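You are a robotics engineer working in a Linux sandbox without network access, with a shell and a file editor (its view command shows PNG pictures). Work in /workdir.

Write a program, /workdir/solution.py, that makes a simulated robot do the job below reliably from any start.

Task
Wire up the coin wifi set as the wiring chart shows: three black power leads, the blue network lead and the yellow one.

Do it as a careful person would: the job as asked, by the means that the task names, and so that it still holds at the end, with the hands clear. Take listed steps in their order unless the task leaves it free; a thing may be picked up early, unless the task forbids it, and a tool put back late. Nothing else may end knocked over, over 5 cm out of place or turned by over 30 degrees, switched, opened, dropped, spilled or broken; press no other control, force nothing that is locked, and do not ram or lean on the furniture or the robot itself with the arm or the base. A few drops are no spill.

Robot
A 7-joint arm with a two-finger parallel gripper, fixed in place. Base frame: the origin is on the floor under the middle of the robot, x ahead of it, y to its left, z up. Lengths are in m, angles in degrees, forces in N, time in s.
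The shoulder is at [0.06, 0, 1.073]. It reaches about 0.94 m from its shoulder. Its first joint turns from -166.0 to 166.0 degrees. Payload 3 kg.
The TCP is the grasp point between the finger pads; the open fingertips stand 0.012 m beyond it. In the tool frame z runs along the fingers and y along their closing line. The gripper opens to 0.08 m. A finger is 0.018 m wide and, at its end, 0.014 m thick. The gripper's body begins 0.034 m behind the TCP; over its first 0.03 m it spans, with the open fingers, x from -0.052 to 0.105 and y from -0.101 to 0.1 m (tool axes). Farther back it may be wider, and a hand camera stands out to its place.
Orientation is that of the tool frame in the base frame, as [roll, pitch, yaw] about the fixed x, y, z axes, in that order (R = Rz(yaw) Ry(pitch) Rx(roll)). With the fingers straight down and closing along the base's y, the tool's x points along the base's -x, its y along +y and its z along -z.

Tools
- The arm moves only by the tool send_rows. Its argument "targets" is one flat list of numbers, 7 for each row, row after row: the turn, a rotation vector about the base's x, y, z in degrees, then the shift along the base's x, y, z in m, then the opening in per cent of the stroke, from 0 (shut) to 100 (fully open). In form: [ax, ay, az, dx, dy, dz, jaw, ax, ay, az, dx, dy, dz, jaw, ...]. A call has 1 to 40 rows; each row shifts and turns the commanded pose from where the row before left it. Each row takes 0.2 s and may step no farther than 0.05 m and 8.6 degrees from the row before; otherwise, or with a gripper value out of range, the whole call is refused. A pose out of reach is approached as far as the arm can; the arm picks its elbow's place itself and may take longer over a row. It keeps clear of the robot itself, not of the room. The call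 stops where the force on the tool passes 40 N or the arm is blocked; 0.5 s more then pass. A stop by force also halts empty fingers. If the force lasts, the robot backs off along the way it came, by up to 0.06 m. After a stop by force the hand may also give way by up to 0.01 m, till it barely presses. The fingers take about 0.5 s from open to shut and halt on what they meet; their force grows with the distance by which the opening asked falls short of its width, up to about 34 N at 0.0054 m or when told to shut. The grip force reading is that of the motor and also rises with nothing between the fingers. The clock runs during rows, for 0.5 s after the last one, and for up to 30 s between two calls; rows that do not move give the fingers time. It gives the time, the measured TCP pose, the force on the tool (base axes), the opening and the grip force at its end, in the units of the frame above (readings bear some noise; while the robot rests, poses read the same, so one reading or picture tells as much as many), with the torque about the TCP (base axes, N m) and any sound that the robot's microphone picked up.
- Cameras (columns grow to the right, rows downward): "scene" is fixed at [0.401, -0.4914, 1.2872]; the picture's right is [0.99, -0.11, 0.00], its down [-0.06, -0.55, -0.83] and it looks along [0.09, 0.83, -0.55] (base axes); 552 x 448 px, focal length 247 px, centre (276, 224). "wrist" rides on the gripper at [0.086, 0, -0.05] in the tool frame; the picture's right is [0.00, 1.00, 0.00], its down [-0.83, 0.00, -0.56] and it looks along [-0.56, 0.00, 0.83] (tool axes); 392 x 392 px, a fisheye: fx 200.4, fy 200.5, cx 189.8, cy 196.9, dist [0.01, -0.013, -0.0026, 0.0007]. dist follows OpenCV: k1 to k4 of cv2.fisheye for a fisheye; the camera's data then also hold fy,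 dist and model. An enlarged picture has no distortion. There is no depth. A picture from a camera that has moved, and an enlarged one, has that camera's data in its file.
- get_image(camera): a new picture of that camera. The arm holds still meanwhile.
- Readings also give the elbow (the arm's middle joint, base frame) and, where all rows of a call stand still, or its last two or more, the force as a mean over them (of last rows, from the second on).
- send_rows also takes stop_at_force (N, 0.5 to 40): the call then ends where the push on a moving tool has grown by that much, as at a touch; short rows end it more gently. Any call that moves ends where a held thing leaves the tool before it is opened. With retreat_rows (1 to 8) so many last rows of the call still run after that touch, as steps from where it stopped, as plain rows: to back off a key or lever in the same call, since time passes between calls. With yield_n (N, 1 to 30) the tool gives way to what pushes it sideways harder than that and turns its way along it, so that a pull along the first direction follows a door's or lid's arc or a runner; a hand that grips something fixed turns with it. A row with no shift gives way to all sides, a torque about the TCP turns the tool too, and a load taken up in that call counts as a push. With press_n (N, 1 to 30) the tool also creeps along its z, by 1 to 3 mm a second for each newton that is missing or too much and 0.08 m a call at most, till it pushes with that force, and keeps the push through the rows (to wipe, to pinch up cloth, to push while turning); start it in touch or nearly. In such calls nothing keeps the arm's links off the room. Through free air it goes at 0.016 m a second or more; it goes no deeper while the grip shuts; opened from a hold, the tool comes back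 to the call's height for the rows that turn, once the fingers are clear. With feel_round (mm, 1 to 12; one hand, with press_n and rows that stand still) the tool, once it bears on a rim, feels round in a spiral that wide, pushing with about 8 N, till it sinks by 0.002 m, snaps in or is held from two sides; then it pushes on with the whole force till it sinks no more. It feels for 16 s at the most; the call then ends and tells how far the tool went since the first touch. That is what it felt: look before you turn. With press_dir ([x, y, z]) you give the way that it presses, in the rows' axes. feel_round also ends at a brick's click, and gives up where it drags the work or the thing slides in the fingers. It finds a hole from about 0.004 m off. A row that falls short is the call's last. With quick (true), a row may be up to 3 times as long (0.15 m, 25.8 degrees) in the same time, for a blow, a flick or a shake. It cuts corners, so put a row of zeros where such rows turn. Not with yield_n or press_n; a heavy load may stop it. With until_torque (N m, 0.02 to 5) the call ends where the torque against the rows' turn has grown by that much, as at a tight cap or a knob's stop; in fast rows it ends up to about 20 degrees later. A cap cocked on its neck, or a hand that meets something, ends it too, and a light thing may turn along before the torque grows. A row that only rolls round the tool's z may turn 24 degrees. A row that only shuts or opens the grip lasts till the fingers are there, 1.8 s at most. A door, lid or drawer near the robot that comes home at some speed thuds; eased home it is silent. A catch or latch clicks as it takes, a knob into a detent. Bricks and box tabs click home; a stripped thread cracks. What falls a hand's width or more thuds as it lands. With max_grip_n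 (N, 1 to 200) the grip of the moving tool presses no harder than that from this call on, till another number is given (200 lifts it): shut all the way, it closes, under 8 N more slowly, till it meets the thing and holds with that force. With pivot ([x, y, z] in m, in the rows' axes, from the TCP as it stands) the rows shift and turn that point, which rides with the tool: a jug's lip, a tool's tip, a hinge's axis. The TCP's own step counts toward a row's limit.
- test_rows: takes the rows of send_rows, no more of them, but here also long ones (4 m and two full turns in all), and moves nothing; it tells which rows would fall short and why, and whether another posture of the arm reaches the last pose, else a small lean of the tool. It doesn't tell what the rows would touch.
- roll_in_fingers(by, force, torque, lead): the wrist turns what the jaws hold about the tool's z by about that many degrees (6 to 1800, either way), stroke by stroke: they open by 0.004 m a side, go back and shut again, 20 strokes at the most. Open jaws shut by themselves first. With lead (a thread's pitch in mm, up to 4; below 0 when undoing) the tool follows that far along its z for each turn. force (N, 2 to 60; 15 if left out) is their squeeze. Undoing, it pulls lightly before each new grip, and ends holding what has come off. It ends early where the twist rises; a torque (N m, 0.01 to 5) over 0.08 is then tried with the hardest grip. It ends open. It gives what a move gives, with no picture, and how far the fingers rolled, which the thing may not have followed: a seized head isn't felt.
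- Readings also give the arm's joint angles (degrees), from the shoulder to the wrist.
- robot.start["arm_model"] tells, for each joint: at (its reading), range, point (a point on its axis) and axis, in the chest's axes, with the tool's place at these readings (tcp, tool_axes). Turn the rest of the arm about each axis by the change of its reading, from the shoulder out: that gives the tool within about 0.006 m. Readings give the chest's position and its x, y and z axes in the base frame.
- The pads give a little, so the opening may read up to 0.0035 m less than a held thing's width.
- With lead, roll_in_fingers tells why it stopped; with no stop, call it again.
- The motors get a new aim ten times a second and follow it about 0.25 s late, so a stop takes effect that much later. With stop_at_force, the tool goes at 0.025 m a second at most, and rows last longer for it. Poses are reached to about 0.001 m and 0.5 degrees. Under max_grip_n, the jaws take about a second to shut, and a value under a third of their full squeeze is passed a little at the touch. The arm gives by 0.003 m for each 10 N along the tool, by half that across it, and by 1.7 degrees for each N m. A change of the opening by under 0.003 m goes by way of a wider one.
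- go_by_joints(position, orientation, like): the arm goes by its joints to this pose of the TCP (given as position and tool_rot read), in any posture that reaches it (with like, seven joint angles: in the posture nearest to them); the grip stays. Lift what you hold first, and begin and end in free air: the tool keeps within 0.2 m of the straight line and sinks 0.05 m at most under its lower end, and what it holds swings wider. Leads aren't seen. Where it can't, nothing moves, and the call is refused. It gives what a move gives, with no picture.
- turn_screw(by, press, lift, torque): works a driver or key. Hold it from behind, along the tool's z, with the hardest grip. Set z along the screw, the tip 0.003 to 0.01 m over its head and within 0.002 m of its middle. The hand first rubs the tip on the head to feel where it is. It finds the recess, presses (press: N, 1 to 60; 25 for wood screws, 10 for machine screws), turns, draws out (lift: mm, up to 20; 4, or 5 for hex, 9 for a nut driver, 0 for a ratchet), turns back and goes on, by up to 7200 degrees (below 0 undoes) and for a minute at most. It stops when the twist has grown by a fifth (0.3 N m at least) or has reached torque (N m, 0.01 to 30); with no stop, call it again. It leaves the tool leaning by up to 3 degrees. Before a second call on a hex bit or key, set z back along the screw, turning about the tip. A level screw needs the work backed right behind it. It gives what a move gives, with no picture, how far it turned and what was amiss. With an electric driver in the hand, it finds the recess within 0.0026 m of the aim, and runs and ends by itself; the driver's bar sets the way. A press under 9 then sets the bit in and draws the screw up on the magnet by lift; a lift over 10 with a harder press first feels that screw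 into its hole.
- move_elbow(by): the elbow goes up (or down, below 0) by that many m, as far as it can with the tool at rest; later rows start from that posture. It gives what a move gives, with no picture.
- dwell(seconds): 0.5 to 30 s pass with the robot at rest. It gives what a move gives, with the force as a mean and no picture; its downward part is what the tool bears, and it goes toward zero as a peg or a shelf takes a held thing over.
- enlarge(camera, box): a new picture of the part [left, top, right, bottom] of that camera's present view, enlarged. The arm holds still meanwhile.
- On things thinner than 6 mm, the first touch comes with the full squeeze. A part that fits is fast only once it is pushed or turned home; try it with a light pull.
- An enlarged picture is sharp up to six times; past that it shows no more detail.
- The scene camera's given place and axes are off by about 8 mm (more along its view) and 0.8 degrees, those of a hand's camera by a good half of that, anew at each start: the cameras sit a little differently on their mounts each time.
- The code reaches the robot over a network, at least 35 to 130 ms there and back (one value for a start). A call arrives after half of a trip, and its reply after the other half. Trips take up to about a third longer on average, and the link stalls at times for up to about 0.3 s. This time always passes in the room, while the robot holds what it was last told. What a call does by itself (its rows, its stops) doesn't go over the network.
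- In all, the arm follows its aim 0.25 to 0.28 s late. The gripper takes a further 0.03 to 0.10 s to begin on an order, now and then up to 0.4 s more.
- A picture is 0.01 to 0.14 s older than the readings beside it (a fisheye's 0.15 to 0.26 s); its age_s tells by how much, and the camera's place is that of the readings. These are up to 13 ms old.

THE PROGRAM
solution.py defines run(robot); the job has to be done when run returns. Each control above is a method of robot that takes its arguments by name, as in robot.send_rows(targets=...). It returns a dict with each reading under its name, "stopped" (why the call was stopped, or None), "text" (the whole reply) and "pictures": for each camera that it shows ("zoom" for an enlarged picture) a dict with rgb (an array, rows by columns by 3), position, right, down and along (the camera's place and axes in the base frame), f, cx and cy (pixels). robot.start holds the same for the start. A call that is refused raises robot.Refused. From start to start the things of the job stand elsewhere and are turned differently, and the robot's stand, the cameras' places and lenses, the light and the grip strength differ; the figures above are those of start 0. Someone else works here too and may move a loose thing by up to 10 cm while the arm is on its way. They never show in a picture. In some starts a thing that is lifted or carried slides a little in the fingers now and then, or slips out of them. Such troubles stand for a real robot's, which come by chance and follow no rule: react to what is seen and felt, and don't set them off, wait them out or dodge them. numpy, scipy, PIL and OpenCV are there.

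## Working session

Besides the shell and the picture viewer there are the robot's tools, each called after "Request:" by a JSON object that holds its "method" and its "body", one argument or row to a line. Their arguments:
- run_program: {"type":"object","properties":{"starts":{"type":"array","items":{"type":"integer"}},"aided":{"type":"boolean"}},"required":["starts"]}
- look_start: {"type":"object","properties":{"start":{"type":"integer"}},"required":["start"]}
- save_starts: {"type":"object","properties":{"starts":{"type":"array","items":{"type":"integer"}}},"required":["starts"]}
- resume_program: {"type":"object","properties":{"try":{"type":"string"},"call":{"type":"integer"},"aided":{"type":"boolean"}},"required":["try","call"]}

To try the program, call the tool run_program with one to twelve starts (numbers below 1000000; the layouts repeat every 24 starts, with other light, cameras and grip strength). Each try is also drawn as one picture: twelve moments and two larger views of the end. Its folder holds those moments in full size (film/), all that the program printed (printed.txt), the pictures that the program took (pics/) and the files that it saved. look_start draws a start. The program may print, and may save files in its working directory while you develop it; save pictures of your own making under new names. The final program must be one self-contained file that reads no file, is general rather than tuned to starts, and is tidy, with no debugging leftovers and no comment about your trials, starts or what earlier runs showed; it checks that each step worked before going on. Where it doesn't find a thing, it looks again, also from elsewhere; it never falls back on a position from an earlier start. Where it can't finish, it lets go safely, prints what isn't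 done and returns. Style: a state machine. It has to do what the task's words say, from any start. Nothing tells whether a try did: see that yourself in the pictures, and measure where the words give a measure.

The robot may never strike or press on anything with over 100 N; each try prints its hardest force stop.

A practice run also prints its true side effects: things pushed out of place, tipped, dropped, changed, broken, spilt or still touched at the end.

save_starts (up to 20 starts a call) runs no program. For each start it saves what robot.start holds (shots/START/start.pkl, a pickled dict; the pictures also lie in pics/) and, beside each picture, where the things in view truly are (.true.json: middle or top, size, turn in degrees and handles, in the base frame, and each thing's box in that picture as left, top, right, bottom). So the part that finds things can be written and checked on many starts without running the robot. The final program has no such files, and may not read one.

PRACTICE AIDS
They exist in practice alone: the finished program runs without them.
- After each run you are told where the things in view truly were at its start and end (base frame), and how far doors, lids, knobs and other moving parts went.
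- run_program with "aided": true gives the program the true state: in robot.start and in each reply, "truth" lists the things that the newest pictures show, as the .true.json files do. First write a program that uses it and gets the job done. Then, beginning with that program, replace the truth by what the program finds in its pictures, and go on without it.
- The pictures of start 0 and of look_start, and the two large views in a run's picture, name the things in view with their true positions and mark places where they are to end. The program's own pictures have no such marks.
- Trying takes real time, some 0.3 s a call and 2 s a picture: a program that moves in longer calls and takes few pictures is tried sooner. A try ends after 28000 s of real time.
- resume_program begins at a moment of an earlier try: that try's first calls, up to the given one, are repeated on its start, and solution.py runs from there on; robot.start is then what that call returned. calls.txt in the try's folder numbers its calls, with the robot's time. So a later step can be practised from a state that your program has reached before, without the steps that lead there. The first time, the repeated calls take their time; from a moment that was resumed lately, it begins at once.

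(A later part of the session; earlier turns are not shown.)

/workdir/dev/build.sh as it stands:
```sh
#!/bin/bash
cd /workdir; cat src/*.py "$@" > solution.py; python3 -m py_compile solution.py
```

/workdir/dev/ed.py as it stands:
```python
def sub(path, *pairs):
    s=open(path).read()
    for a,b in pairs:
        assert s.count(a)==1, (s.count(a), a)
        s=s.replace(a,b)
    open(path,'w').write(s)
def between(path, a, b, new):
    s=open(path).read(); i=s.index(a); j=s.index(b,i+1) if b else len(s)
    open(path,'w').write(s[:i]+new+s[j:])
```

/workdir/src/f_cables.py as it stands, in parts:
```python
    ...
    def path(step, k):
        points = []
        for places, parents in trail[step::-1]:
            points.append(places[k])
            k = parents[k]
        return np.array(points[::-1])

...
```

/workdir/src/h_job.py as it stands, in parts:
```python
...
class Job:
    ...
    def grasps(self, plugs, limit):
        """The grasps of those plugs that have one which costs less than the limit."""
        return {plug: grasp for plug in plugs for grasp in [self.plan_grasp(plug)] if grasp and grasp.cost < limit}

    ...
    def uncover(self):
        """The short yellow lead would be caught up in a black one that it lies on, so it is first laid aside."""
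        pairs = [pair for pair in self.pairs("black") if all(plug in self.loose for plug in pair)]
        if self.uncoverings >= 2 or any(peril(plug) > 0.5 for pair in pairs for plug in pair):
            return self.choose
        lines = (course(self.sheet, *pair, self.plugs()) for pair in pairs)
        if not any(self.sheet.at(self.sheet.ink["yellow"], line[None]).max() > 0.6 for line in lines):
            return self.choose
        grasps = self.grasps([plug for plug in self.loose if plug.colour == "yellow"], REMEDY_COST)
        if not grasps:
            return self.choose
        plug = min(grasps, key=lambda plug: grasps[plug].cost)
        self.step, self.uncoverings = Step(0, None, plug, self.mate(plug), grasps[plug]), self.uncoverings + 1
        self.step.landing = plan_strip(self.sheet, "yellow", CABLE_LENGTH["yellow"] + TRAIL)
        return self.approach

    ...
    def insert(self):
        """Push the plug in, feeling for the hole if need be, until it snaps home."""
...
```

```bash
cd /workdir; cat src/g_plan.py; cat dev/p_run.py; cat dev/sl.sh; cat dev/t87.py
```

```text
# ---------------------------------------------------------------- room for the hand

# What stands on the table, as x0, x1, y0, y1 and height in the row frame.
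FIXTURES = np.array([
    [0.0, 0.10, 0.355, 0.485, 0.0555], [0.065, 0.10, 0.355, 0.485, 0.18],        # modem and its rods
    [0.0, 0.09, 0.145, 0.305, 0.0555],                                           # hub
    [0.0, 0.17, -0.095, 0.095, 0.0555], [0.06, 0.17, -0.095, 0.095, 0.28],       # timer and its tower
    [0.0, 0.10, -0.265, -0.145, 0.0555], [0.04, 0.09, -0.235, -0.175, 0.28],     # aerial and its mast
    [0.11, 0.50, -0.50, 0.80, 0.30],                                             # chart
])


def box_skin(x0, x1, y0, y1, z0, z1, step=0.012):
    ticks = [np.linspace(a, b, 2 + int((b - a) / step)) for a, b in ((x0, x1), (y0, y1), (z0, z1))]
    points = np.stack(np.meshgrid(*ticks), -1).reshape(-1, 3)
    return points[((points == points.min(0)) | (points == points.max(0))).any(1)]


HAND = np.vstack([box_skin(-0.022, 0.022, -0.101, 0.101, -0.05, -0.034),
                  box_skin(-0.033, 0.033, -0.101, 0.101, -0.10, -0.05, 0.02),
                  box_skin(-0.052, -0.03, -0.04, 0.04, -0.11, -0.052, 0.02),
                  box_skin(0.03, 0.108, -0.03, 0.03, -0.11, -0.041, 0.02),
                  box_skin(-0.05, 0.05, -0.05, 0.05, -0.30, -0.10, 0.03)])
TIP_Z = 0.0122      # the fingertips in the tool frame


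def fingertips(inner, outer):
    """Points on the ends of both fingers, from inner to outer away from the hand's middle."""
    x, y = np.meshgrid(np.linspace(-0.009, 0.009, 10), np.linspace(inner, outer, 2 + int((outer - inner) / 0.0015)))
    return np.vstack([np.c_[x.ravel(), side * y.ravel(), np.full(x.size, TIP_Z)] for side in (-1, 1)])


class Room:
    """How low the hand may go over the devices and the plugs in them."""

    def __init__(self, plugged):
        plugs = [[-0.040, 0, plug.p[1] - 0.007, plug.p[1] + 0.007, SOCKET_Z + 0.007] for plug in plugged]
        self.plugged = list(plugged)
        self.boxes = np.vstack([FIXTURES, *plugs]) + [-0.003, 0.003, -0.003, 0.003, 0.001]

    def lowest(self, xy, angles, opening):
        """The least height of the TCP at xy."""
        y = opening / 2 + np.array([[0, 0.007, 0.014], [0, 0.012, 0.024]])
        fingers = [[x, side * b, z] for x in (-0.0095, 0, 0.0095) for side in (-1, 1)
                   for z, row in zip((TIP_Z, -0.012), y) for b in row]
        points = np.vstack([HAND, fingers]) @ hand_axes(*angles).T + [xy[0], xy[1], 0]
        floor = -points[:len(HAND), 2].min() + 0.015
        x, y, z = points[points[:, 0] > -0.045].T[..., None]
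        x0, x1, y0, y1, top = self.boxes.T
        return np.max((top - z) * ((x > x0) & (x < x1) & (y > y0) & (y < y1)), initial=floor)

    def free(self, stops, opening):
        """Whether the straight ways between the stops keep clear."""
        for (p, a), (q, b) in zip(stops, stops[1:]):
            n = int(max(np.linalg.norm((q - p)[:2]) / 0.008, abs(b - a).max() / 4))
            for t in np.linspace(0, 1, n + 2)[1:-1] if n else ():
                at = p + t * (q - p)
                if at[2] < self.lowest(at, a + t * (b - a), opening) + 0.006:
                    return False
        return True

    def route(self, start, goal, opening, height, arch):
        """Stops from start to goal: straight if that is clear, else by way of the open table."""
        (p, a), (q, b) = ((np.array(place, float), np.array(angles, float)) for place, angles in (start, goal))
        for x, z in itertools.product((1.0, -0.09, -0.14), (height, 0.11, 0.2)):
            over_p, over_q = (np.r_[s[:2], max(s[2], z)] for s in (p, q))
            out_p, out_q = (np.r_[min(s[0], x), s[1:]] for s in (over_p, over_q))
            rise = min(0.35 * np.linalg.norm(out_q - out_p), arch) * UP
            bow = [(out_p + t * (out_q - out_p) + rise, a + t * (b - a)) for t in (0.25, 0.75) if arch]
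            stops = [(p, a), (over_p, a), (out_p, a), *bow, (out_q, b), (over_q, b), (q, b)]
            if self.free(stops, opening):
                break
        return [s for before, s in zip(stops, stops[1:]) if not all(map(np.allclose, before, s))] or [(q, b)]


# ---------------------------------------------------------------- choosing a grasp

DEEPEST = {"power": 0.0118, "net": 0.0140}      # how far past the TCP a plug's middle may lie and still hold
WEDGE_COST = {"power": 8.0, "net": 1.5}         # for a cable between a finger and the plug
REMEDY_COST = 4.2                               # a grasp more doubtful than this is worse than clearing the way first
PINCH_COST = {"power": REMEDY_COST, "net": 7.5}     # a network plug that dangles may land on its side
PINCHES = {0.014: 0, 0.034: 12, 0.05: 15}       # what each opening adds to that: a wide one gathers up other cables too
GRIP_BACK = 0.002                               # the TCP goes this far behind the plug's middle


def relief(sheet, target, plugs):
    """Heights of what lies on the table round the target."""
    def paint(layer, xy, value):
        k = np.round((xy - sheet.lo) / sheet.res).astype(np.int32)
        cv2.fillConvexPoly(layer, cv2.convexHull(k[:, ::-1].copy()), value)

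    known, tall, disc = np.zeros(sheet.shape, np.uint8), np.zeros(sheet.shape, np.float32), sheet.disc
    for plug in plugs:
        for part in plug.parts():
            paint(known, sheet.flat(part), 1)
            if plug is not target and plug.p[2] < 0.015:
                paint(tall, part[:, :2], float(part[:, 2].max()))
    rest = (sheet.thing > 0.6) & (cv2.dilate(known, disc(0.003)) == 0)
    cables = cv2.morphologyEx(rest.view(np.uint8), cv2.MORPH_OPEN, disc(0.002))
    blots = ndimage.label(cables & (cv2.dilate(sheet.ink["blue"], disc(0.001)) < 0.4))[0]
    cables &= np.isin(blots, np.r_[0, blots[sheet.by_blue < 0.5]])
    heaps = cv2.morphologyEx(cables, cv2.MORPH_OPEN, disc(0.011))
    return cv2.dilate(np.maximum(tall, 0.0042 * cables + 0.007 * heaps).astype(np.float32), disc(0.002))


def highest(sheet, heights, xy, points):
    """The least height of the TCP at xy that keeps these points of the fingers off the things below."""
    return float((sheet.at(heights, (xy[:2] + points[:, :2])[None])[0].clip(0.0012) + 0.0002 - points[:, 2]).max())


def occupied(sheet, heights, xy, points):
    return sheet.at(heights, (xy[:2] + points[:, :2])[None]).max() > 0.003


def lies_across(sheet, heights, plug, start, end):
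    """Whether a cable comes up from both sides to this stretch of the plug's axis."""
    u, v = np.meshgrid(np.arange(start, end, 0.001), HALF_WIDTH[plug.kind] + np.array([0.002, 0.0035]))
    sides = (plug.p[:2] + np.dstack([u, side * v]) @ turn(UP, plug.yaw)[:2, :2].T for side in (-1, 1))
    return all(sheet.at(heights, side).max() > 0.003 for side in sides)


def lies_on(sheet, plug):
    """Whether a cable of another colour runs over the plug's body."""
    u, v = np.meshgrid(np.linspace(-0.011, 0.011, 23), np.linspace(-1, 1, 11) * (HALF_WIDTH[plug.kind] - 0.0015))
    top = sheet.flat(plug.p + np.dstack([u, v, 0 * u + 0.005]) @ turn(UP, plug.yaw).T)
    return sum((sheet.at(ink, top) > 0.6).mean() for colour, ink in sheet.ink.items() if colour != plug.colour) > 0.04


class Grasp:
    """A pose at which the fingers shut; the cost tells how doubtful that is, and top how high up they would still hold."""

    def __init__(self, cost, p, angles, opening, backwards=False, top=0.0):
        self.cost, self.p, self.angles, self.opening = cost, p, np.array(angles, float), opening
        self.backwards, self.top = backwards, max(top, p[2] + 0.0018)


def plan_grasp(sheet, heights, room, arm, plug, pitch):
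    """The safest grasp of a plug with the hand leaning back so far, or None."""
    half, best = HALF_WIDTH[plug.kind], None
    rolls = (0, 4, -4, 8, -8, 12, -12) + ((17, -17) if plug.kind == "net" else ())
    covered = lies_on(sheet, plug) or lies_across(sheet, heights, plug, -0.012, 0.024)
    for flip, roll, play, shift in itertools.product((0,) if pitch else (0, 180), rolls, (0.004, 0.0025), (0, 0.003, -0.004)):
        cost = 8 * covered + flip / 45 + abs(roll) / 6 + 0.7 * (play < 0.003) + 60 * abs(shift)
        cost += arm.strain(plug.p, plug.yaw + flip)
        if best and cost >= best.cost:
            continue
        angles, opening = (plug.yaw + flip, pitch, roll), 2 * (half + play)
        R = hand_axes(*angles)
        p = plug.p + (shift - GRIP_BACK) * heading(plug.yaw) - 0.010 * R[:, 2]
        tips, top = fingertips(opening / 2, opening / 2 + 0.0135) @ R.T, plug.p[2] - DEEPEST[plug.kind] * R[2, 2]
        z = highest(sheet, heights, p, tips)
        if z <= top:
            z = max(z, room.lowest(p, angles, opening))
        if z <= top and arm.reaches(np.r_[p[:2], z], angles):
            cost += 400 * (z - 0.0135) + 1.0 * occupied(sheet, heights, p, tips)
            cost += WEDGE_COST[plug.kind] * occupied(sheet, heights, p, fingertips(half + 0.002, opening / 2) @ R.T)
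            if not best or cost < best.cost:
                best = Grasp(cost, np.r_[p[:2], z], angles, opening, flip > 0, top - 0.0005)
    return best


def pinch_at(sheet, heights, room, arm, colour, xy, yaw, opening):
    """A grasp of the cable at xy, where it runs along yaw towards its plug; None if the fingers have no room."""
    along = xy + np.linspace(-0.009, 0.009, 7)[:, None] * heading(yaw)[:2]
    if sheet.at(sheet.ink[colour], along[None]).min() < 0.5 or xy[0] < TABLE_EDGE + 0.012:
        return None
    if any(np.linalg.norm(xy - plug.rear()[:2] + [0.02, 0]) < 0.03 for plug in room.plugged):
        return None
    if occupied(sheet, heights, xy, fingertips(opening / 2 - 0.001, opening / 2 + 0.015) @ hand_axes(yaw).T):
        return None
    flips = [flip for flip in (0, 180) if room.lowest(xy, (yaw + flip, 0, 0), opening) < TIP_Z]
    if not flips or not arm.reaches(np.r_[xy, TIP_Z], (yaw, 0, 0)):
        return None
    flip = min(flips, key=lambda flip: abs(wrap(yaw + flip - arm.wrist_middle(xy))))
    cost = PINCH_COST[KIND[colour]] + PINCHES[opening]
    return Grasp(cost, np.r_[xy, TIP_Z + 0.0006], (yaw + flip, 0, 0), opening, backwards=flip > 0)


def fit_cable(sheet, colour, xy, yaw):
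    """The nearest place and yaw at which a cable runs through about xy."""
    along = np.linspace(-0.012, 0.012, 13)[:, None, None] * [1, 0] + np.linspace(-0.002, 0.002, 5)[:, None] * [0, 1]
    guesses = [(xy + side * heading(yaw + 90)[:2], yaw + swing)
               for side in np.arange(-0.01, 0.0101, 0.0005) for swing in range(-21, 22, 3)]
    fit = np.array([sheet.at(sheet.ink[colour], p + along @ turn(UP, a)[:2, :2].T).mean() for p, a in guesses])
    best = np.average([np.r_[p, a] for p, a in guesses], axis=0, weights=np.maximum(fit - fit.max() + 0.03, 0))
    return best[:2], best[2]


# ---------------------------------------------------------------- where leads come to lie

class Leg:
    """Half of a lead, which lies folded in the middle, as it will run from a socket; the pull is how far the fold moves."""

    def __init__(self, ends, socket):
        self.fold, self.stub = fold(ends), stub(socket)
        self.pull = max(np.linalg.norm(self.fold - self.stub) - CABLE_LENGTH[ends[0].colour] / 2 + 0.045, 0)
        self.line = np.vstack([np.linspace(self.stub + [0.06, 0], self.stub, 8),
                               np.linspace(self.stub, self.fold + self.pull * unit(self.stub - self.fold), 30)])

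    def covers(self, plug, cable=0.0):
        """From 0 to 1: how surely the leg comes to lie on a plug, or on that much of its cable."""
        return ramp(cKDTree(self.line).query(plug.axis(cable, 0)[:, :2])[0].min(), 0.045, 0.015)

    def swing(self, plug):
        return abs(wrap(bearing(plug.p[:2] - self.fold) - bearing(self.stub - self.fold)))


def stub(socket):
    """Where the cable from a socket comes down to the table."""
    return np.array([-0.08, SOCKETS[socket][1]])


def fold(ends):
    """About where a lead doubles back, going by its loose plugs."""
    return np.mean([(plug.rear() - (CABLE_LENGTH[plug.colour] / 2 - 0.017) * heading(plug.yaw))[:2] for plug in ends], axis=0)


def plan_strip(sheet, colour, span):
    """Where the right-hand plug of a lead would lie if that were drawn out along the row, well away from the other leads."""
    others = np.max([ink for name, ink in sheet.ink.items() if name != colour], axis=0)
    space = cv2.distanceTransform((others < 0.5).view(np.uint8), cv2.DIST_L2, 3) * sheet.res
    xs = np.arange(TABLE_EDGE + 0.055, -0.11, 0.01)
    lines = np.array([np.linspace((x0, y), (x1, y + span), 40)
                      for x0, x1, y in itertools.product(xs, xs, np.arange(-0.3, -0.391, -0.015))])
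    line = lines[(np.maximum(0.06 - sheet.at(space, lines), 0) ** 3).sum(1).argmin()]
    return Plug(colour, np.r_[line[0], PLUG_Z], bearing(line[0] - line[-1]))


def plan_landing(sheet, heights, plug, pivot, radius, margin, tethers, others, shunned):
    """The plug as it would lie on a free place nearby, its cable swung about the pivot and kept off the other plugs.

    The margin is kept from the table's edge, and each tether is a point with the plug's least and greatest distance from it.
    The score is the lower, the more awkward the place.
    """
    x, y = np.meshgrid(np.arange(-0.27, -0.105, 0.01), np.arange(-0.31, 0.58, 0.01))
    spots = np.c_[x.ravel(), y.ravel()]

    def distance(p):
        return np.linalg.norm(spots - p[:2], axis=1)

    body = spots + np.linspace(-0.025, 0.025, 5)[:, None, None] * unit(spots - pivot)
    space = cv2.distanceTransform(((heights < 0.001) & (sheet.seen > 0)).view(np.uint8), cv2.DIST_L2, 3) * sheet.res
    cost = 100 * np.maximum(0.035 - sheet.at(space, body).min(0), 0)
    cost += 50 * np.maximum(np.maximum(spots[:, 0] + 0.13, TABLE_EDGE + margin - spots[:, 0]), 0)
    cost += 3 * distance(plug.p) + 100 * np.maximum(0.04 - distance(plug.p), 0) + 12 * abs(distance(pivot) - radius)
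    cost += 3 * (1 - unit(spots - pivot) @ unit(plug.p[:2] - pivot)) * (1 if plug.kind == "net" else 0.4)
    for point, least, most in tethers:
        cost += 100 * abs(distance(point) - distance(point).clip(least, most))
    for other in others:
        cost += 1.5 * ramp(np.linalg.norm(np.linspace(pivot, spots, 20) - other.p[:2], axis=2).min(0), 0.035, 0.015)
    if len(shunned):
        cost += 2 * ramp(cKDTree(shunned).query(spots)[0], 0.06, 0.02)
    spot = spots[cost.argmin()]
    return Plug(plug.colour, np.r_[spot, PLUG_Z], bearing(spot - pivot), -cost.min())


import pickle, time, traceback
import ctypes
_c = ctypes.CDLL('libc.so.6'); _c.mallopt(-3, 32 << 20); _c.mallopt(-1, 1 << 30); cv2.setNumThreads(1)
LOG = open('log.txt', 'w')
np.set_printoptions(precision=1, suppress=True, linewidth=170)
def log(*a): print(*a, file=LOG, flush=True)
def mm(p): return np.round(np.asarray(p) * 1000, 1)
def pl(p): return p and f"{p.colour[:3]}({p.p[0]*1000:.0f},{p.p[1]*1000:.0f},{p.yaw:.0f}|{p.score:.2f})"
LAID = []; _pl = plan_landing
def plan_landing(*a): LAID.append(_pl(*a)); return LAID[-1]
class Spy:
    def __init__(self, robot):
        self.r, self.n, self.pics, self.start, self.Refused, self.truth, self.job = robot, 0, 0, robot.start, robot.Refused, robot.start.get('truth'), None
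    def __getattr__(self, name):
        def call(**k):
            before = self.job and np.array(self.job.arm.reply['position']); out = getattr(self.r, name)(**k); self.n += 1
            if name == 'test_rows': log('      ', 'TEST', 'every row is in reach' in out)
            elif name in ('get_image', 'enlarge'):
                self.pics += 1
                if name == 'get_image': self.truth = out.get('truth')
            elif self.job and name == 'send_rows' and not out.get('stopped') and 'press_n' not in k and np.linalg.norm(before + np.reshape(k['targets'], (-1, 7))[:, 3:6].sum(0) - out['position']) > .008:
                log('      ', self.n, 'short', mm(self.job.arm.frame.local(out['position'])), out['tool_rot'], out['joint angles'], out['text'][:200].replace('\n', ' '))
            elif self.job and (out.get('stopped') or out.get('heard') or len(k) > 1):
                f = self.job.arm.frame
                log('      ', self.n, name[:4], {a: b for a, b in k.items() if a not in ('targets', 'press_dir')}, mm(f.local(out['position'])), 'F', np.array(out['contact_force']) @ f.R, out['finger_gap'], str(out.get('stopped') or '')[:90], out.get('heard', ''))
            return out
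        return call
_shed = Job.shed
def shed(job, end): _shed(job, end); log('      SHED', end, mm(job.arm.p), job.arm.angles)
Job.shed = shed
def run(robot):
    spy = Spy(robot); job = spy.job = Job(spy); arm = job.arm; state = job.find_devices; rec = []; t0 = time.time()
    if 'resume' in globals(): state = resume(job) or state
    while state:
        name = state.__name__
        try: state = state()
        except Exception: log(traceback.format_exc()); print('CRASH', name); break
        f = arm.frame; T = [t for t in spy.truth or [] if 'plug' in t['name']]
        note = ''
        if name == 'survey': note = f'{f.o.tolist()} {f.yaw} {arm.mount.tolist()}'
        if name == 'sort_out':
            note = ' '.join(map(pl, job.loose)) + f' | in {list(job.plugged)} margin {np.sort(job.pairing.cost)[1]:.1f}'
            if T:
                def near(p): return min(range(len(T)), key=lambda i: np.linalg.norm(f.local(T[i]['centre']) - p.p))
                bad = [pl(p) for p in job.loose if np.linalg.norm(f.local(T[near(p)]['centre']) - p.p) > .008]
                if bad: note += f' FALSE {bad}'
                if len(T) == 10 and any(p.colour == 'black' for p in job.loose):
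                    if any(a and b and near(a) ^ 1 != near(b) for a, b in job.pairing.pairs()): note += ' MISPAIRED'
                side = [mm(f.local(t['centre'])[:2]).tolist() for t in T if 'net' in t['name'] and t['tilt'] > 86 and t['foot_top_z'][1] - t['foot_top_z'][0] > .0145 and t['centre'][2] < .75]
                if side: note += f' SIDE {side}'
                odd = [(mm(f.local(t['centre'])).tolist(), t['tilt']) for t in T if not -.002 < f.local(t['centre'])[2] < .009 and f.local(t['centre'])[0] < -.016]
                if odd: note += f' RAISED {odd}'
            if len(job.loose) + len(job.plugged) < 10: note += ' MISSING'
            rec.append(dict(pics=spy.pics, call=spy.n, truth=spy.truth, o=f.o, yaw=f.yaw, mount=arm.mount, plugged={s: p.colour for s, p in job.plugged.items()}))
            pickle.dump(rec, open('rec.pkl', 'wb'))
        if name in ('make_way', 'approach'):
            g = job.step.grasp; note = f'{pl(job.step.plug)} -> {job.step.socket} cost {g.cost:.1f} {"BACK" * g.backwards} {f'PITCH {g.angles[1]:.0f} ' * int(g.angles[1] > 0)}roll {g.angles[2]:.0f} z {g.p[2]*1000:.1f}'
        if name == 'pinch': g = job.step.grasp; note = f'{pl(job.step.plug)} s {np.linalg.norm(job.step.line - g.p[:2], axis=1).argmin() * 3 - 48} at {mm(g.p[:2])} gap {arm.gap}'
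        if name in ('straighten', 'lay_aside', 'put_down'): note = f'at {mm(arm.p)} {arm.angles}'
        if name == 'hoist': note = f'landing {pl(job.step.landing)}'
        if name in ('shift', 'lay_down'): note = f'to {pl(LAID[-1]) if LAID else None} at {mm(arm.p[:2])}'
        if name == 'scan' and job.doubtful: note = str(job.doubtful)
        if name == 'take': note = f'gap {arm.gap} held {None if job.held is None else mm(job.held)}'
        if name == 'carry' and state == job.insert and T:
            w = arm.look(); arm.zoom(w, arm.p + box_edges(-.032, .032, -.01, .01, 0.006, .012) @ arm.R.T)
            T = [t for t in spy.truth if 'plug' in t['name']]
            t = min(T, key=lambda t: np.linalg.norm(f.local(t['centre']) - arm.p)); globals().get('TILT', [0])[0] = t['tilt']; note = f"true held {mm(f.local(t['centre']) - arm.p)} tilt {t['tilt']} pic {spy.pics} j {arm.reply['joint angles']}"
        if name == 'sort_out' and len(rec) > 39 and len(rec[-40]['plugged']) >= len(job.plugged): print('STUCK'); state = None
        if (name, state and state.__name__) not in (('choose', 'make_way'), ('scan', 'sort_out'), ('choose', 'pinch'), ('uncover', 'choose')): log(spy.n, f"{arm.reply['clock']:.0f}s/{time.time()-t0:.0f}", name, '>', state and state.__name__, note)
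    print('plugged', len(job.plugged), 'tries', list(job.tries.values()))
#!/bin/bash
# short log: states only, plus unusual calls
for d in /workdir/runs/$1*; do echo "== $(basename $d)"; /workdir/dev/lg.sh $(basename $d) | python3 -c "
import sys,re
for l in sys.stdin:
    l=l.rstrip()
    if l.startswith('   '):
        if re.search(r'SHED|feel|pop|thud|limit|blocked|left|short|crack',l): print('   ',l.strip()[:170])
        continue
    if re.search(r'find_devices > survey|survey > scan|take > carry|finish|> leave_in|leave_in > scan',l): continue
    m=re.match(r'(\d+) (\S+) sort_out > \w+ (.*?) ?margin (\S+)(.*)',l)
    if m:
        if m[5].strip() or float(m[4])<8 and 'bla' in m[3]: print(m[1],'scan','margin',m[4],m[5])
        continue
    m=re.match(r'(\d+) \S+ carry > insert true held (\[.*?\]) tilt (\d+)',l)
    if m:
        h=[float(x) for x in m[2][1:-1].split()]
        if abs(int(m[3])-90)>5 or abs(h[1])>1 or not -1.5<h[0]<4.5: print(m[1],'held',h,m[3])
        continue
    if 'carry > insert' in l: continue
    print(re.sub(r' \d+s/\d+','',l).replace('approach > take ','').replace(' roll 0 z 13.2','')[:200])
"; tail -1 $d/log.txt | cut -c1-30; done
exec(open('/workdir/dev/lib.py').read())
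ims=[]
for n in sys.argv[1:]:
    r=Run(n)
    j=[i for i,x in enumerate(r.rec) if sum('24' in s for s in x['plugged'])==2][0]
    k=[i for i,x in enumerate(r.rec) if any('24' in s for s in x['plugged'])][0]
    for i in (2,3,k,j,len(r.rec)-1):
        im=r.photo(i,.0015)[:,240:].copy(); cv2.putText(im,n[4:]+' '+str(r.rec[i]['call']),(5,225),0,.5,(255,0,0),2); ims.append(im)
save(tile(ims,5))
```

```bash
cd /workdir; python3 - <<'E'
import sys; sys.path.insert(0,'dev')
from ed import sub
sub('src/h_job.py',
('''        """The short yellow lead would be caught up in a black one that it lies on, so it is first laid aside."""
''','''        """The short yellow lead would be caught up in a black one that it lies on, so it is first laid aside.

        If that leaves the two hooked together, it is drawn out by its other plug, which then lies to the right.
        """
'''),
('''        plug = min(grasps, key=lambda plug: grasps[plug].cost)
        self.step, self.uncoverings''','''        plug = min(grasps, key=lambda plug: plug.p[1] if self.uncoverings else grasps[plug].cost)
        self.step, self.uncoverings'''))
E
dev/build.sh dev/p_run.py; cp -r src old/src_m
```

```text
(no output)
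```

Request:
{"method": "run_program", "body": {
  "starts": [106,202,226,250,274,298],
  "aided": true
}}

```text
start 106: the program ran to its end; ended at 1198 s after 829 calls; force stops 0; side effects: none; picture: runs/049_start106/film.png
truly, at the start (base frame, m): power lead middle [0.261, 0.566, 0.743]; power plug middle [0.388, 0.467, 0.746], turned -121.0 degrees; power plug middle [0.41, 0.5, 0.746], turned -121.0 degrees; power lead middle [0.426, 0.288, 0.744]; power plug middle [0.293, 0.38, 0.746], turned 47.0 degrees; power plug middle [0.321, 0.412, 0.746], turned 50.0 degrees; power lead middle [0.114, 0.374, 0.697]; power plug middle [0.243, 0.301, 0.746], turned 69.0 degrees; power plug middle [0.247, 0.34, 0.746], turned 75.0 degrees; blue network lead middle [0.136, 0.614, 0.743]; blue network plug middle [0.219, 0.477, 0.746], turned -142.0 degrees; blue network plug middle [0.246, 0.503, 0.746], turned -137.0 degrees; yellow network lead middle [0.479, 0.273, 0.744]; yellow network plug middle [0.422, 0.378, 0.746], turned 13.0 degrees; yellow network plug middle [0.468, 0.38, 0.746], turned 29.0 degrees
truly, at the end (base frame, m): power lead middle [0.203, 0.538, 0.758]; power plug middle [0.185, 0.729, 0.766], turned -45.0 degrees; power plug middle [0.379, 0.535, 0.765], turned 135.0 degrees; power lead middle [0.433, 0.348, 0.762]; power plug middle [0.344, 0.569, 0.766], turned 138.0 degrees; power plug middle [0.667, 0.247, 0.766], turned 132.0 degrees; power lead middle [0.286, 0.432, 0.75]; power plug middle [0.308, 0.605, 0.765], turned 134.0 degrees; power plug middle [0.46, 0.453, 0.766], turned -45.0 degrees; blue network lead middle [0.293, 0.492, 0.767]; blue network plug middle [0.228, 0.688, 0.766],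 turned -44.0 degrees; blue network plug middle [0.503, 0.412, 0.766], turned -47.0 degrees; yellow network lead middle [0.504, 0.296, 0.753]; yellow network plug middle [0.629, 0.287, 0.765], turned -45.0 degrees; yellow network plug middle [0.546, 0.37, 0.766], turned 134.0 degrees
plugged 10 tries [3, 2, 2, 2, 8]

start 202: the program ran to its end; ended at 1593 s after 1142 calls; force stops 0; side effects: none; picture: runs/049_start202/film.png
truly, at the start (base frame, m): power lead middle [0.261, 0.566, 0.743]; power lead middle [0.426, 0.289, 0.744]; power lead middle [0.113, 0.374, 0.697]; blue network lead middle [0.135, 0.614, 0.743]; blue network plug middle [0.219, 0.477, 0.746], turned -142.0 degrees; blue network plug middle [0.245, 0.503, 0.746], turned -137.0 degrees; yellow network lead middle [0.478, 0.273, 0.744]; yellow network plug middle [0.422, 0.378, 0.746], turned 13.0 degrees; yellow network plug middle [0.467, 0.38, 0.746], turned 29.0 degrees
truly, at the end (base frame, m): power lead middle [0.191, 0.545, 0.753]; power plug middle [0.184, 0.729, 0.766], turned -45.0 degrees; power plug middle [0.379, 0.535, 0.767], turned 135.0 degrees; power lead middle [0.435, 0.336, 0.757]; power plug middle [0.667, 0.247, 0.766], turned 133.0 degrees; power plug middle [0.344, 0.569, 0.766], turned 140.0 degrees; power lead middle [0.288, 0.436, 0.75]; power plug middle [0.308, 0.605, 0.766], turned 134.0 degrees; power plug middle [0.46, 0.454, 0.766], turned -45.0 degrees; blue network lead middle [0.299, 0.481, 0.762]; blue network plug middle [0.504, 0.412, 0.766], turned 135.0 degrees; blue network plug middle [0.228, 0.688, 0.766], turned -45.0 degrees; yellow network lead middle [0.559, 0.278, 0.781]; yellow network plug middle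 [0.629, 0.287, 0.766], turned -45.0 degrees; yellow network plug middle [0.547, 0.37, 0.766], turned -45.0 degrees
plugged 10 tries [3, 2, 2, 3, 13]

start 226: the program ran to its end; ended at 1506 s after 1069 calls; force stops 0; side effects: none; picture: runs/049_start226/film.png
truly, at the start (base frame, m): power lead middle [0.261, 0.566, 0.743]; power lead middle [0.426, 0.288, 0.744]; power plug middle [0.293, 0.38, 0.746], turned 47.0 degrees; power plug middle [0.321, 0.412, 0.746], turned 50.0 degrees; power lead middle [0.114, 0.374, 0.697]; power plug middle [0.243, 0.301, 0.746], turned 69.0 degrees; power plug middle [0.247, 0.34, 0.746], turned 75.0 degrees; blue network lead middle [0.136, 0.614, 0.743]; blue network plug middle [0.219, 0.477, 0.746], turned -142.0 degrees; blue network plug middle [0.246, 0.503, 0.746], turned -137.0 degrees; yellow network lead middle [0.479, 0.273, 0.744]; yellow network plug middle [0.422, 0.378, 0.746], turned 13.0 degrees; yellow network plug middle [0.468, 0.38, 0.746], turned 29.0 degrees
truly, at the end (base frame, m): power lead middle [0.178, 0.549, 0.752]; power plug middle [0.185, 0.729, 0.766], turned -45.0 degrees; power plug middle [0.379, 0.535, 0.766], turned 134.0 degrees; power lead middle [0.445, 0.342, 0.759]; power plug middle [0.665, 0.245, 0.766], turned -48.0 degrees; power plug middle [0.344, 0.568, 0.766], turned -42.0 degrees; power lead middle [0.289, 0.429, 0.75]; power plug middle [0.309, 0.605, 0.766], turned 135.0 degrees; power plug middle [0.46, 0.453, 0.766], turned -45.0 degrees; blue network lead middle [0.303, 0.479, 0.754]; blue network plug middle [0.228, 0.688, 0.766], turned -45.0 degrees; blue network plug middle [0.503, 0.412, 0.766], turned -46.0 degrees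; yellow network lead middle [0.522, 0.26, 0.756]; yellow network plug middle [0.629, 0.287, 0.766], turned 135.0 degrees; yellow network plug middle [0.546, 0.37, 0.766], turned -45.0 degrees
plugged 10 tries [4, 2, 2, 2, 10]

start 250: the program ran to its end; ended at 1113 s after 748 calls; force stops 0; side effects: none; picture: runs/049_start250/film.png
truly, at the start (base frame, m): power lead middle [0.261, 0.566, 0.743]; power plug middle [0.387, 0.467, 0.746], turned -121.0 degrees; power plug middle [0.41, 0.5, 0.746], turned -121.0 degrees; power lead middle [0.426, 0.289, 0.744]; power plug middle [0.293, 0.38, 0.746], turned 47.0 degrees; power plug middle [0.32, 0.412, 0.746], turned 50.0 degrees; power lead middle [0.113, 0.374, 0.697]; power plug middle [0.243, 0.301, 0.746], turned 69.0 degrees; power plug middle [0.247, 0.34, 0.746], turned 75.0 degrees; blue network lead middle [0.135, 0.614, 0.743]; blue network plug middle [0.219, 0.477, 0.746], turned -142.0 degrees; blue network plug middle [0.245, 0.503, 0.746], turned -137.0 degrees; yellow network lead middle [0.478, 0.273, 0.744]; yellow network plug middle [0.422, 0.378, 0.746], turned 13.0 degrees; yellow network plug middle [0.467, 0.38, 0.746], turned 29.0 degrees
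truly, at the end (base frame, m): power lead middle [0.221, 0.614, 0.752]; power plug middle [0.184, 0.729, 0.766], turned -45.0 degrees; power plug middle [0.379, 0.535, 0.766], turned -46.0 degrees; power lead middle [0.487, 0.347, 0.763]; power plug middle [0.344, 0.568, 0.766], turned 141.0 degrees; power plug middle [0.667, 0.246, 0.766], turned 134.0 degrees; power lead middle [0.286, 0.432, 0.75]; power plug middle [0.308, 0.605, 0.765], turned 133.0 degrees; power plug middle [0.46, 0.454, 0.766], turned -45.0 degrees; blue network lead middle [0.289, 0.521, 0.758]; blue network plug middle [0.228, 0.688, 0.766], turned -45.0 degrees; blue network plug middle [0.504, 0.412, 0.766], turned -46.0 degrees; yellow network lead middle [0.554, 0.296, 0.792]; yellow network plug middle [0.547, 0.369, 0.766], turned -43.0 degrees; yellow network plug middle [0.628, 0.288, 0.767], turned -47.0 degrees
plugged 10 tries [3, 2, 2, 2, 7]

start 274: the program ran to its end; ended at 520 s after 421 calls; force stops 0; side effects: lead power b a on the floor; lead power b b on the floor; lead net yellow a on the floor; lead net yellow b on the floor; picture: runs/049_start274/film.png
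truly, at the start (base frame, m): power lead middle [0.261, 0.566, 0.743]; power plug middle [0.388, 0.467, 0.746], turned -121.0 degrees; power plug middle [0.41, 0.5, 0.746], turned -121.0 degrees; power lead middle [0.426, 0.288, 0.744]; power plug middle [0.293, 0.38, 0.746], turned 47.0 degrees; power plug middle [0.321, 0.412, 0.746], turned 50.0 degrees; power lead middle [0.114, 0.374, 0.697]; power plug middle [0.243, 0.301, 0.746], turned 69.0 degrees; power plug middle [0.247, 0.34, 0.746], turned 75.0 degrees; blue network lead middle [0.136, 0.614, 0.743]; blue network plug middle [0.219, 0.477, 0.746], turned -142.0 degrees; blue network plug middle [0.246, 0.503, 0.746], turned -137.0 degrees; yellow network lead middle [0.479, 0.273, 0.744]; yellow network plug middle [0.422, 0.378, 0.746], turned 13.0 degrees; yellow network plug middle [0.468, 0.38, 0.746], turned 29.0 degrees
truly, at the end (base frame, m): power lead middle [0.177, 0.556, 0.758]; power plug middle [0.185, 0.729, 0.766], turned -45.0 degrees; power plug middle [0.379, 0.535, 0.767], turned 134.0 degrees; power lead middle [0.296, 0.436, 0.751]; power plug middle [0.309, 0.605, 0.766], turned 135.0 degrees; power plug middle [0.46, 0.453, 0.766], turned -45.0 degrees; blue network lead middle [0.297, 0.497, 0.761]; blue network plug middle [0.504, 0.412, 0.766], turned -45.0 degrees; blue network plug middle [0.228, 0.688, 0.766], turned -44.0 degrees
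Not done: the black lead from hub 24 V to aerial 24 V.
Not done: the yellow lead from timer NET OUT to aerial LAN.
plugged 6 tries [0, 2, 2, 2, 0]

start 298: the program ran to its end; ended at 757 s after 680 calls; force stops 0; side effects: lead power b a on the floor; lead power b b on the floor; lead net yellow a on the floor; lead net yellow b on the floor; picture: runs/049_start298/film.png
truly, at the start (base frame, m): power lead middle [0.261, 0.566, 0.743]; power plug middle [0.387, 0.467, 0.746], turned -121.0 degrees; power plug middle [0.41, 0.5, 0.746], turned -121.0 degrees; power lead middle [0.426, 0.289, 0.744]; power plug middle [0.293, 0.38, 0.746], turned 47.0 degrees; power plug middle [0.32, 0.412, 0.746], turned 50.0 degrees; power lead middle [0.113, 0.374, 0.697]; power plug middle [0.243, 0.301, 0.746], turned 69.0 degrees; power plug middle [0.247, 0.34, 0.746], turned 75.0 degrees; blue network lead middle [0.135, 0.614, 0.743]; blue network plug middle [0.219, 0.477, 0.746], turned -142.0 degrees; blue network plug middle [0.245, 0.503, 0.746], turned -137.0 degrees; yellow network lead middle [0.478, 0.273, 0.744]; yellow network plug middle [0.422, 0.378, 0.746], turned 13.0 degrees; yellow network plug middle [0.467, 0.38, 0.746], turned 29.0 degrees
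truly, at the end (base frame, m): power lead middle [0.176, 0.549, 0.757]; power plug middle [0.184, 0.729, 0.766], turned -45.0 degrees; power plug middle [0.379, 0.535, 0.766], turned 135.0 degrees; power lead middle [0.297, 0.436, 0.751]; power plug middle [0.308, 0.605, 0.766], turned 138.0 degrees; power plug middle [0.46, 0.454, 0.766], turned -45.0 degrees; blue network lead middle [0.299, 0.497, 0.76]; blue network plug middle [0.504, 0.412, 0.766], turned -45.0 degrees; blue network plug middle [0.228, 0.688, 0.766], turned -45.0 degrees
Not done: the black lead from hub 24 V to aerial 24 V.
Not done: the yellow lead from timer NET OUT to aerial LAN.
plugged 6 tries [6, 2, 2, 2, 0]
```

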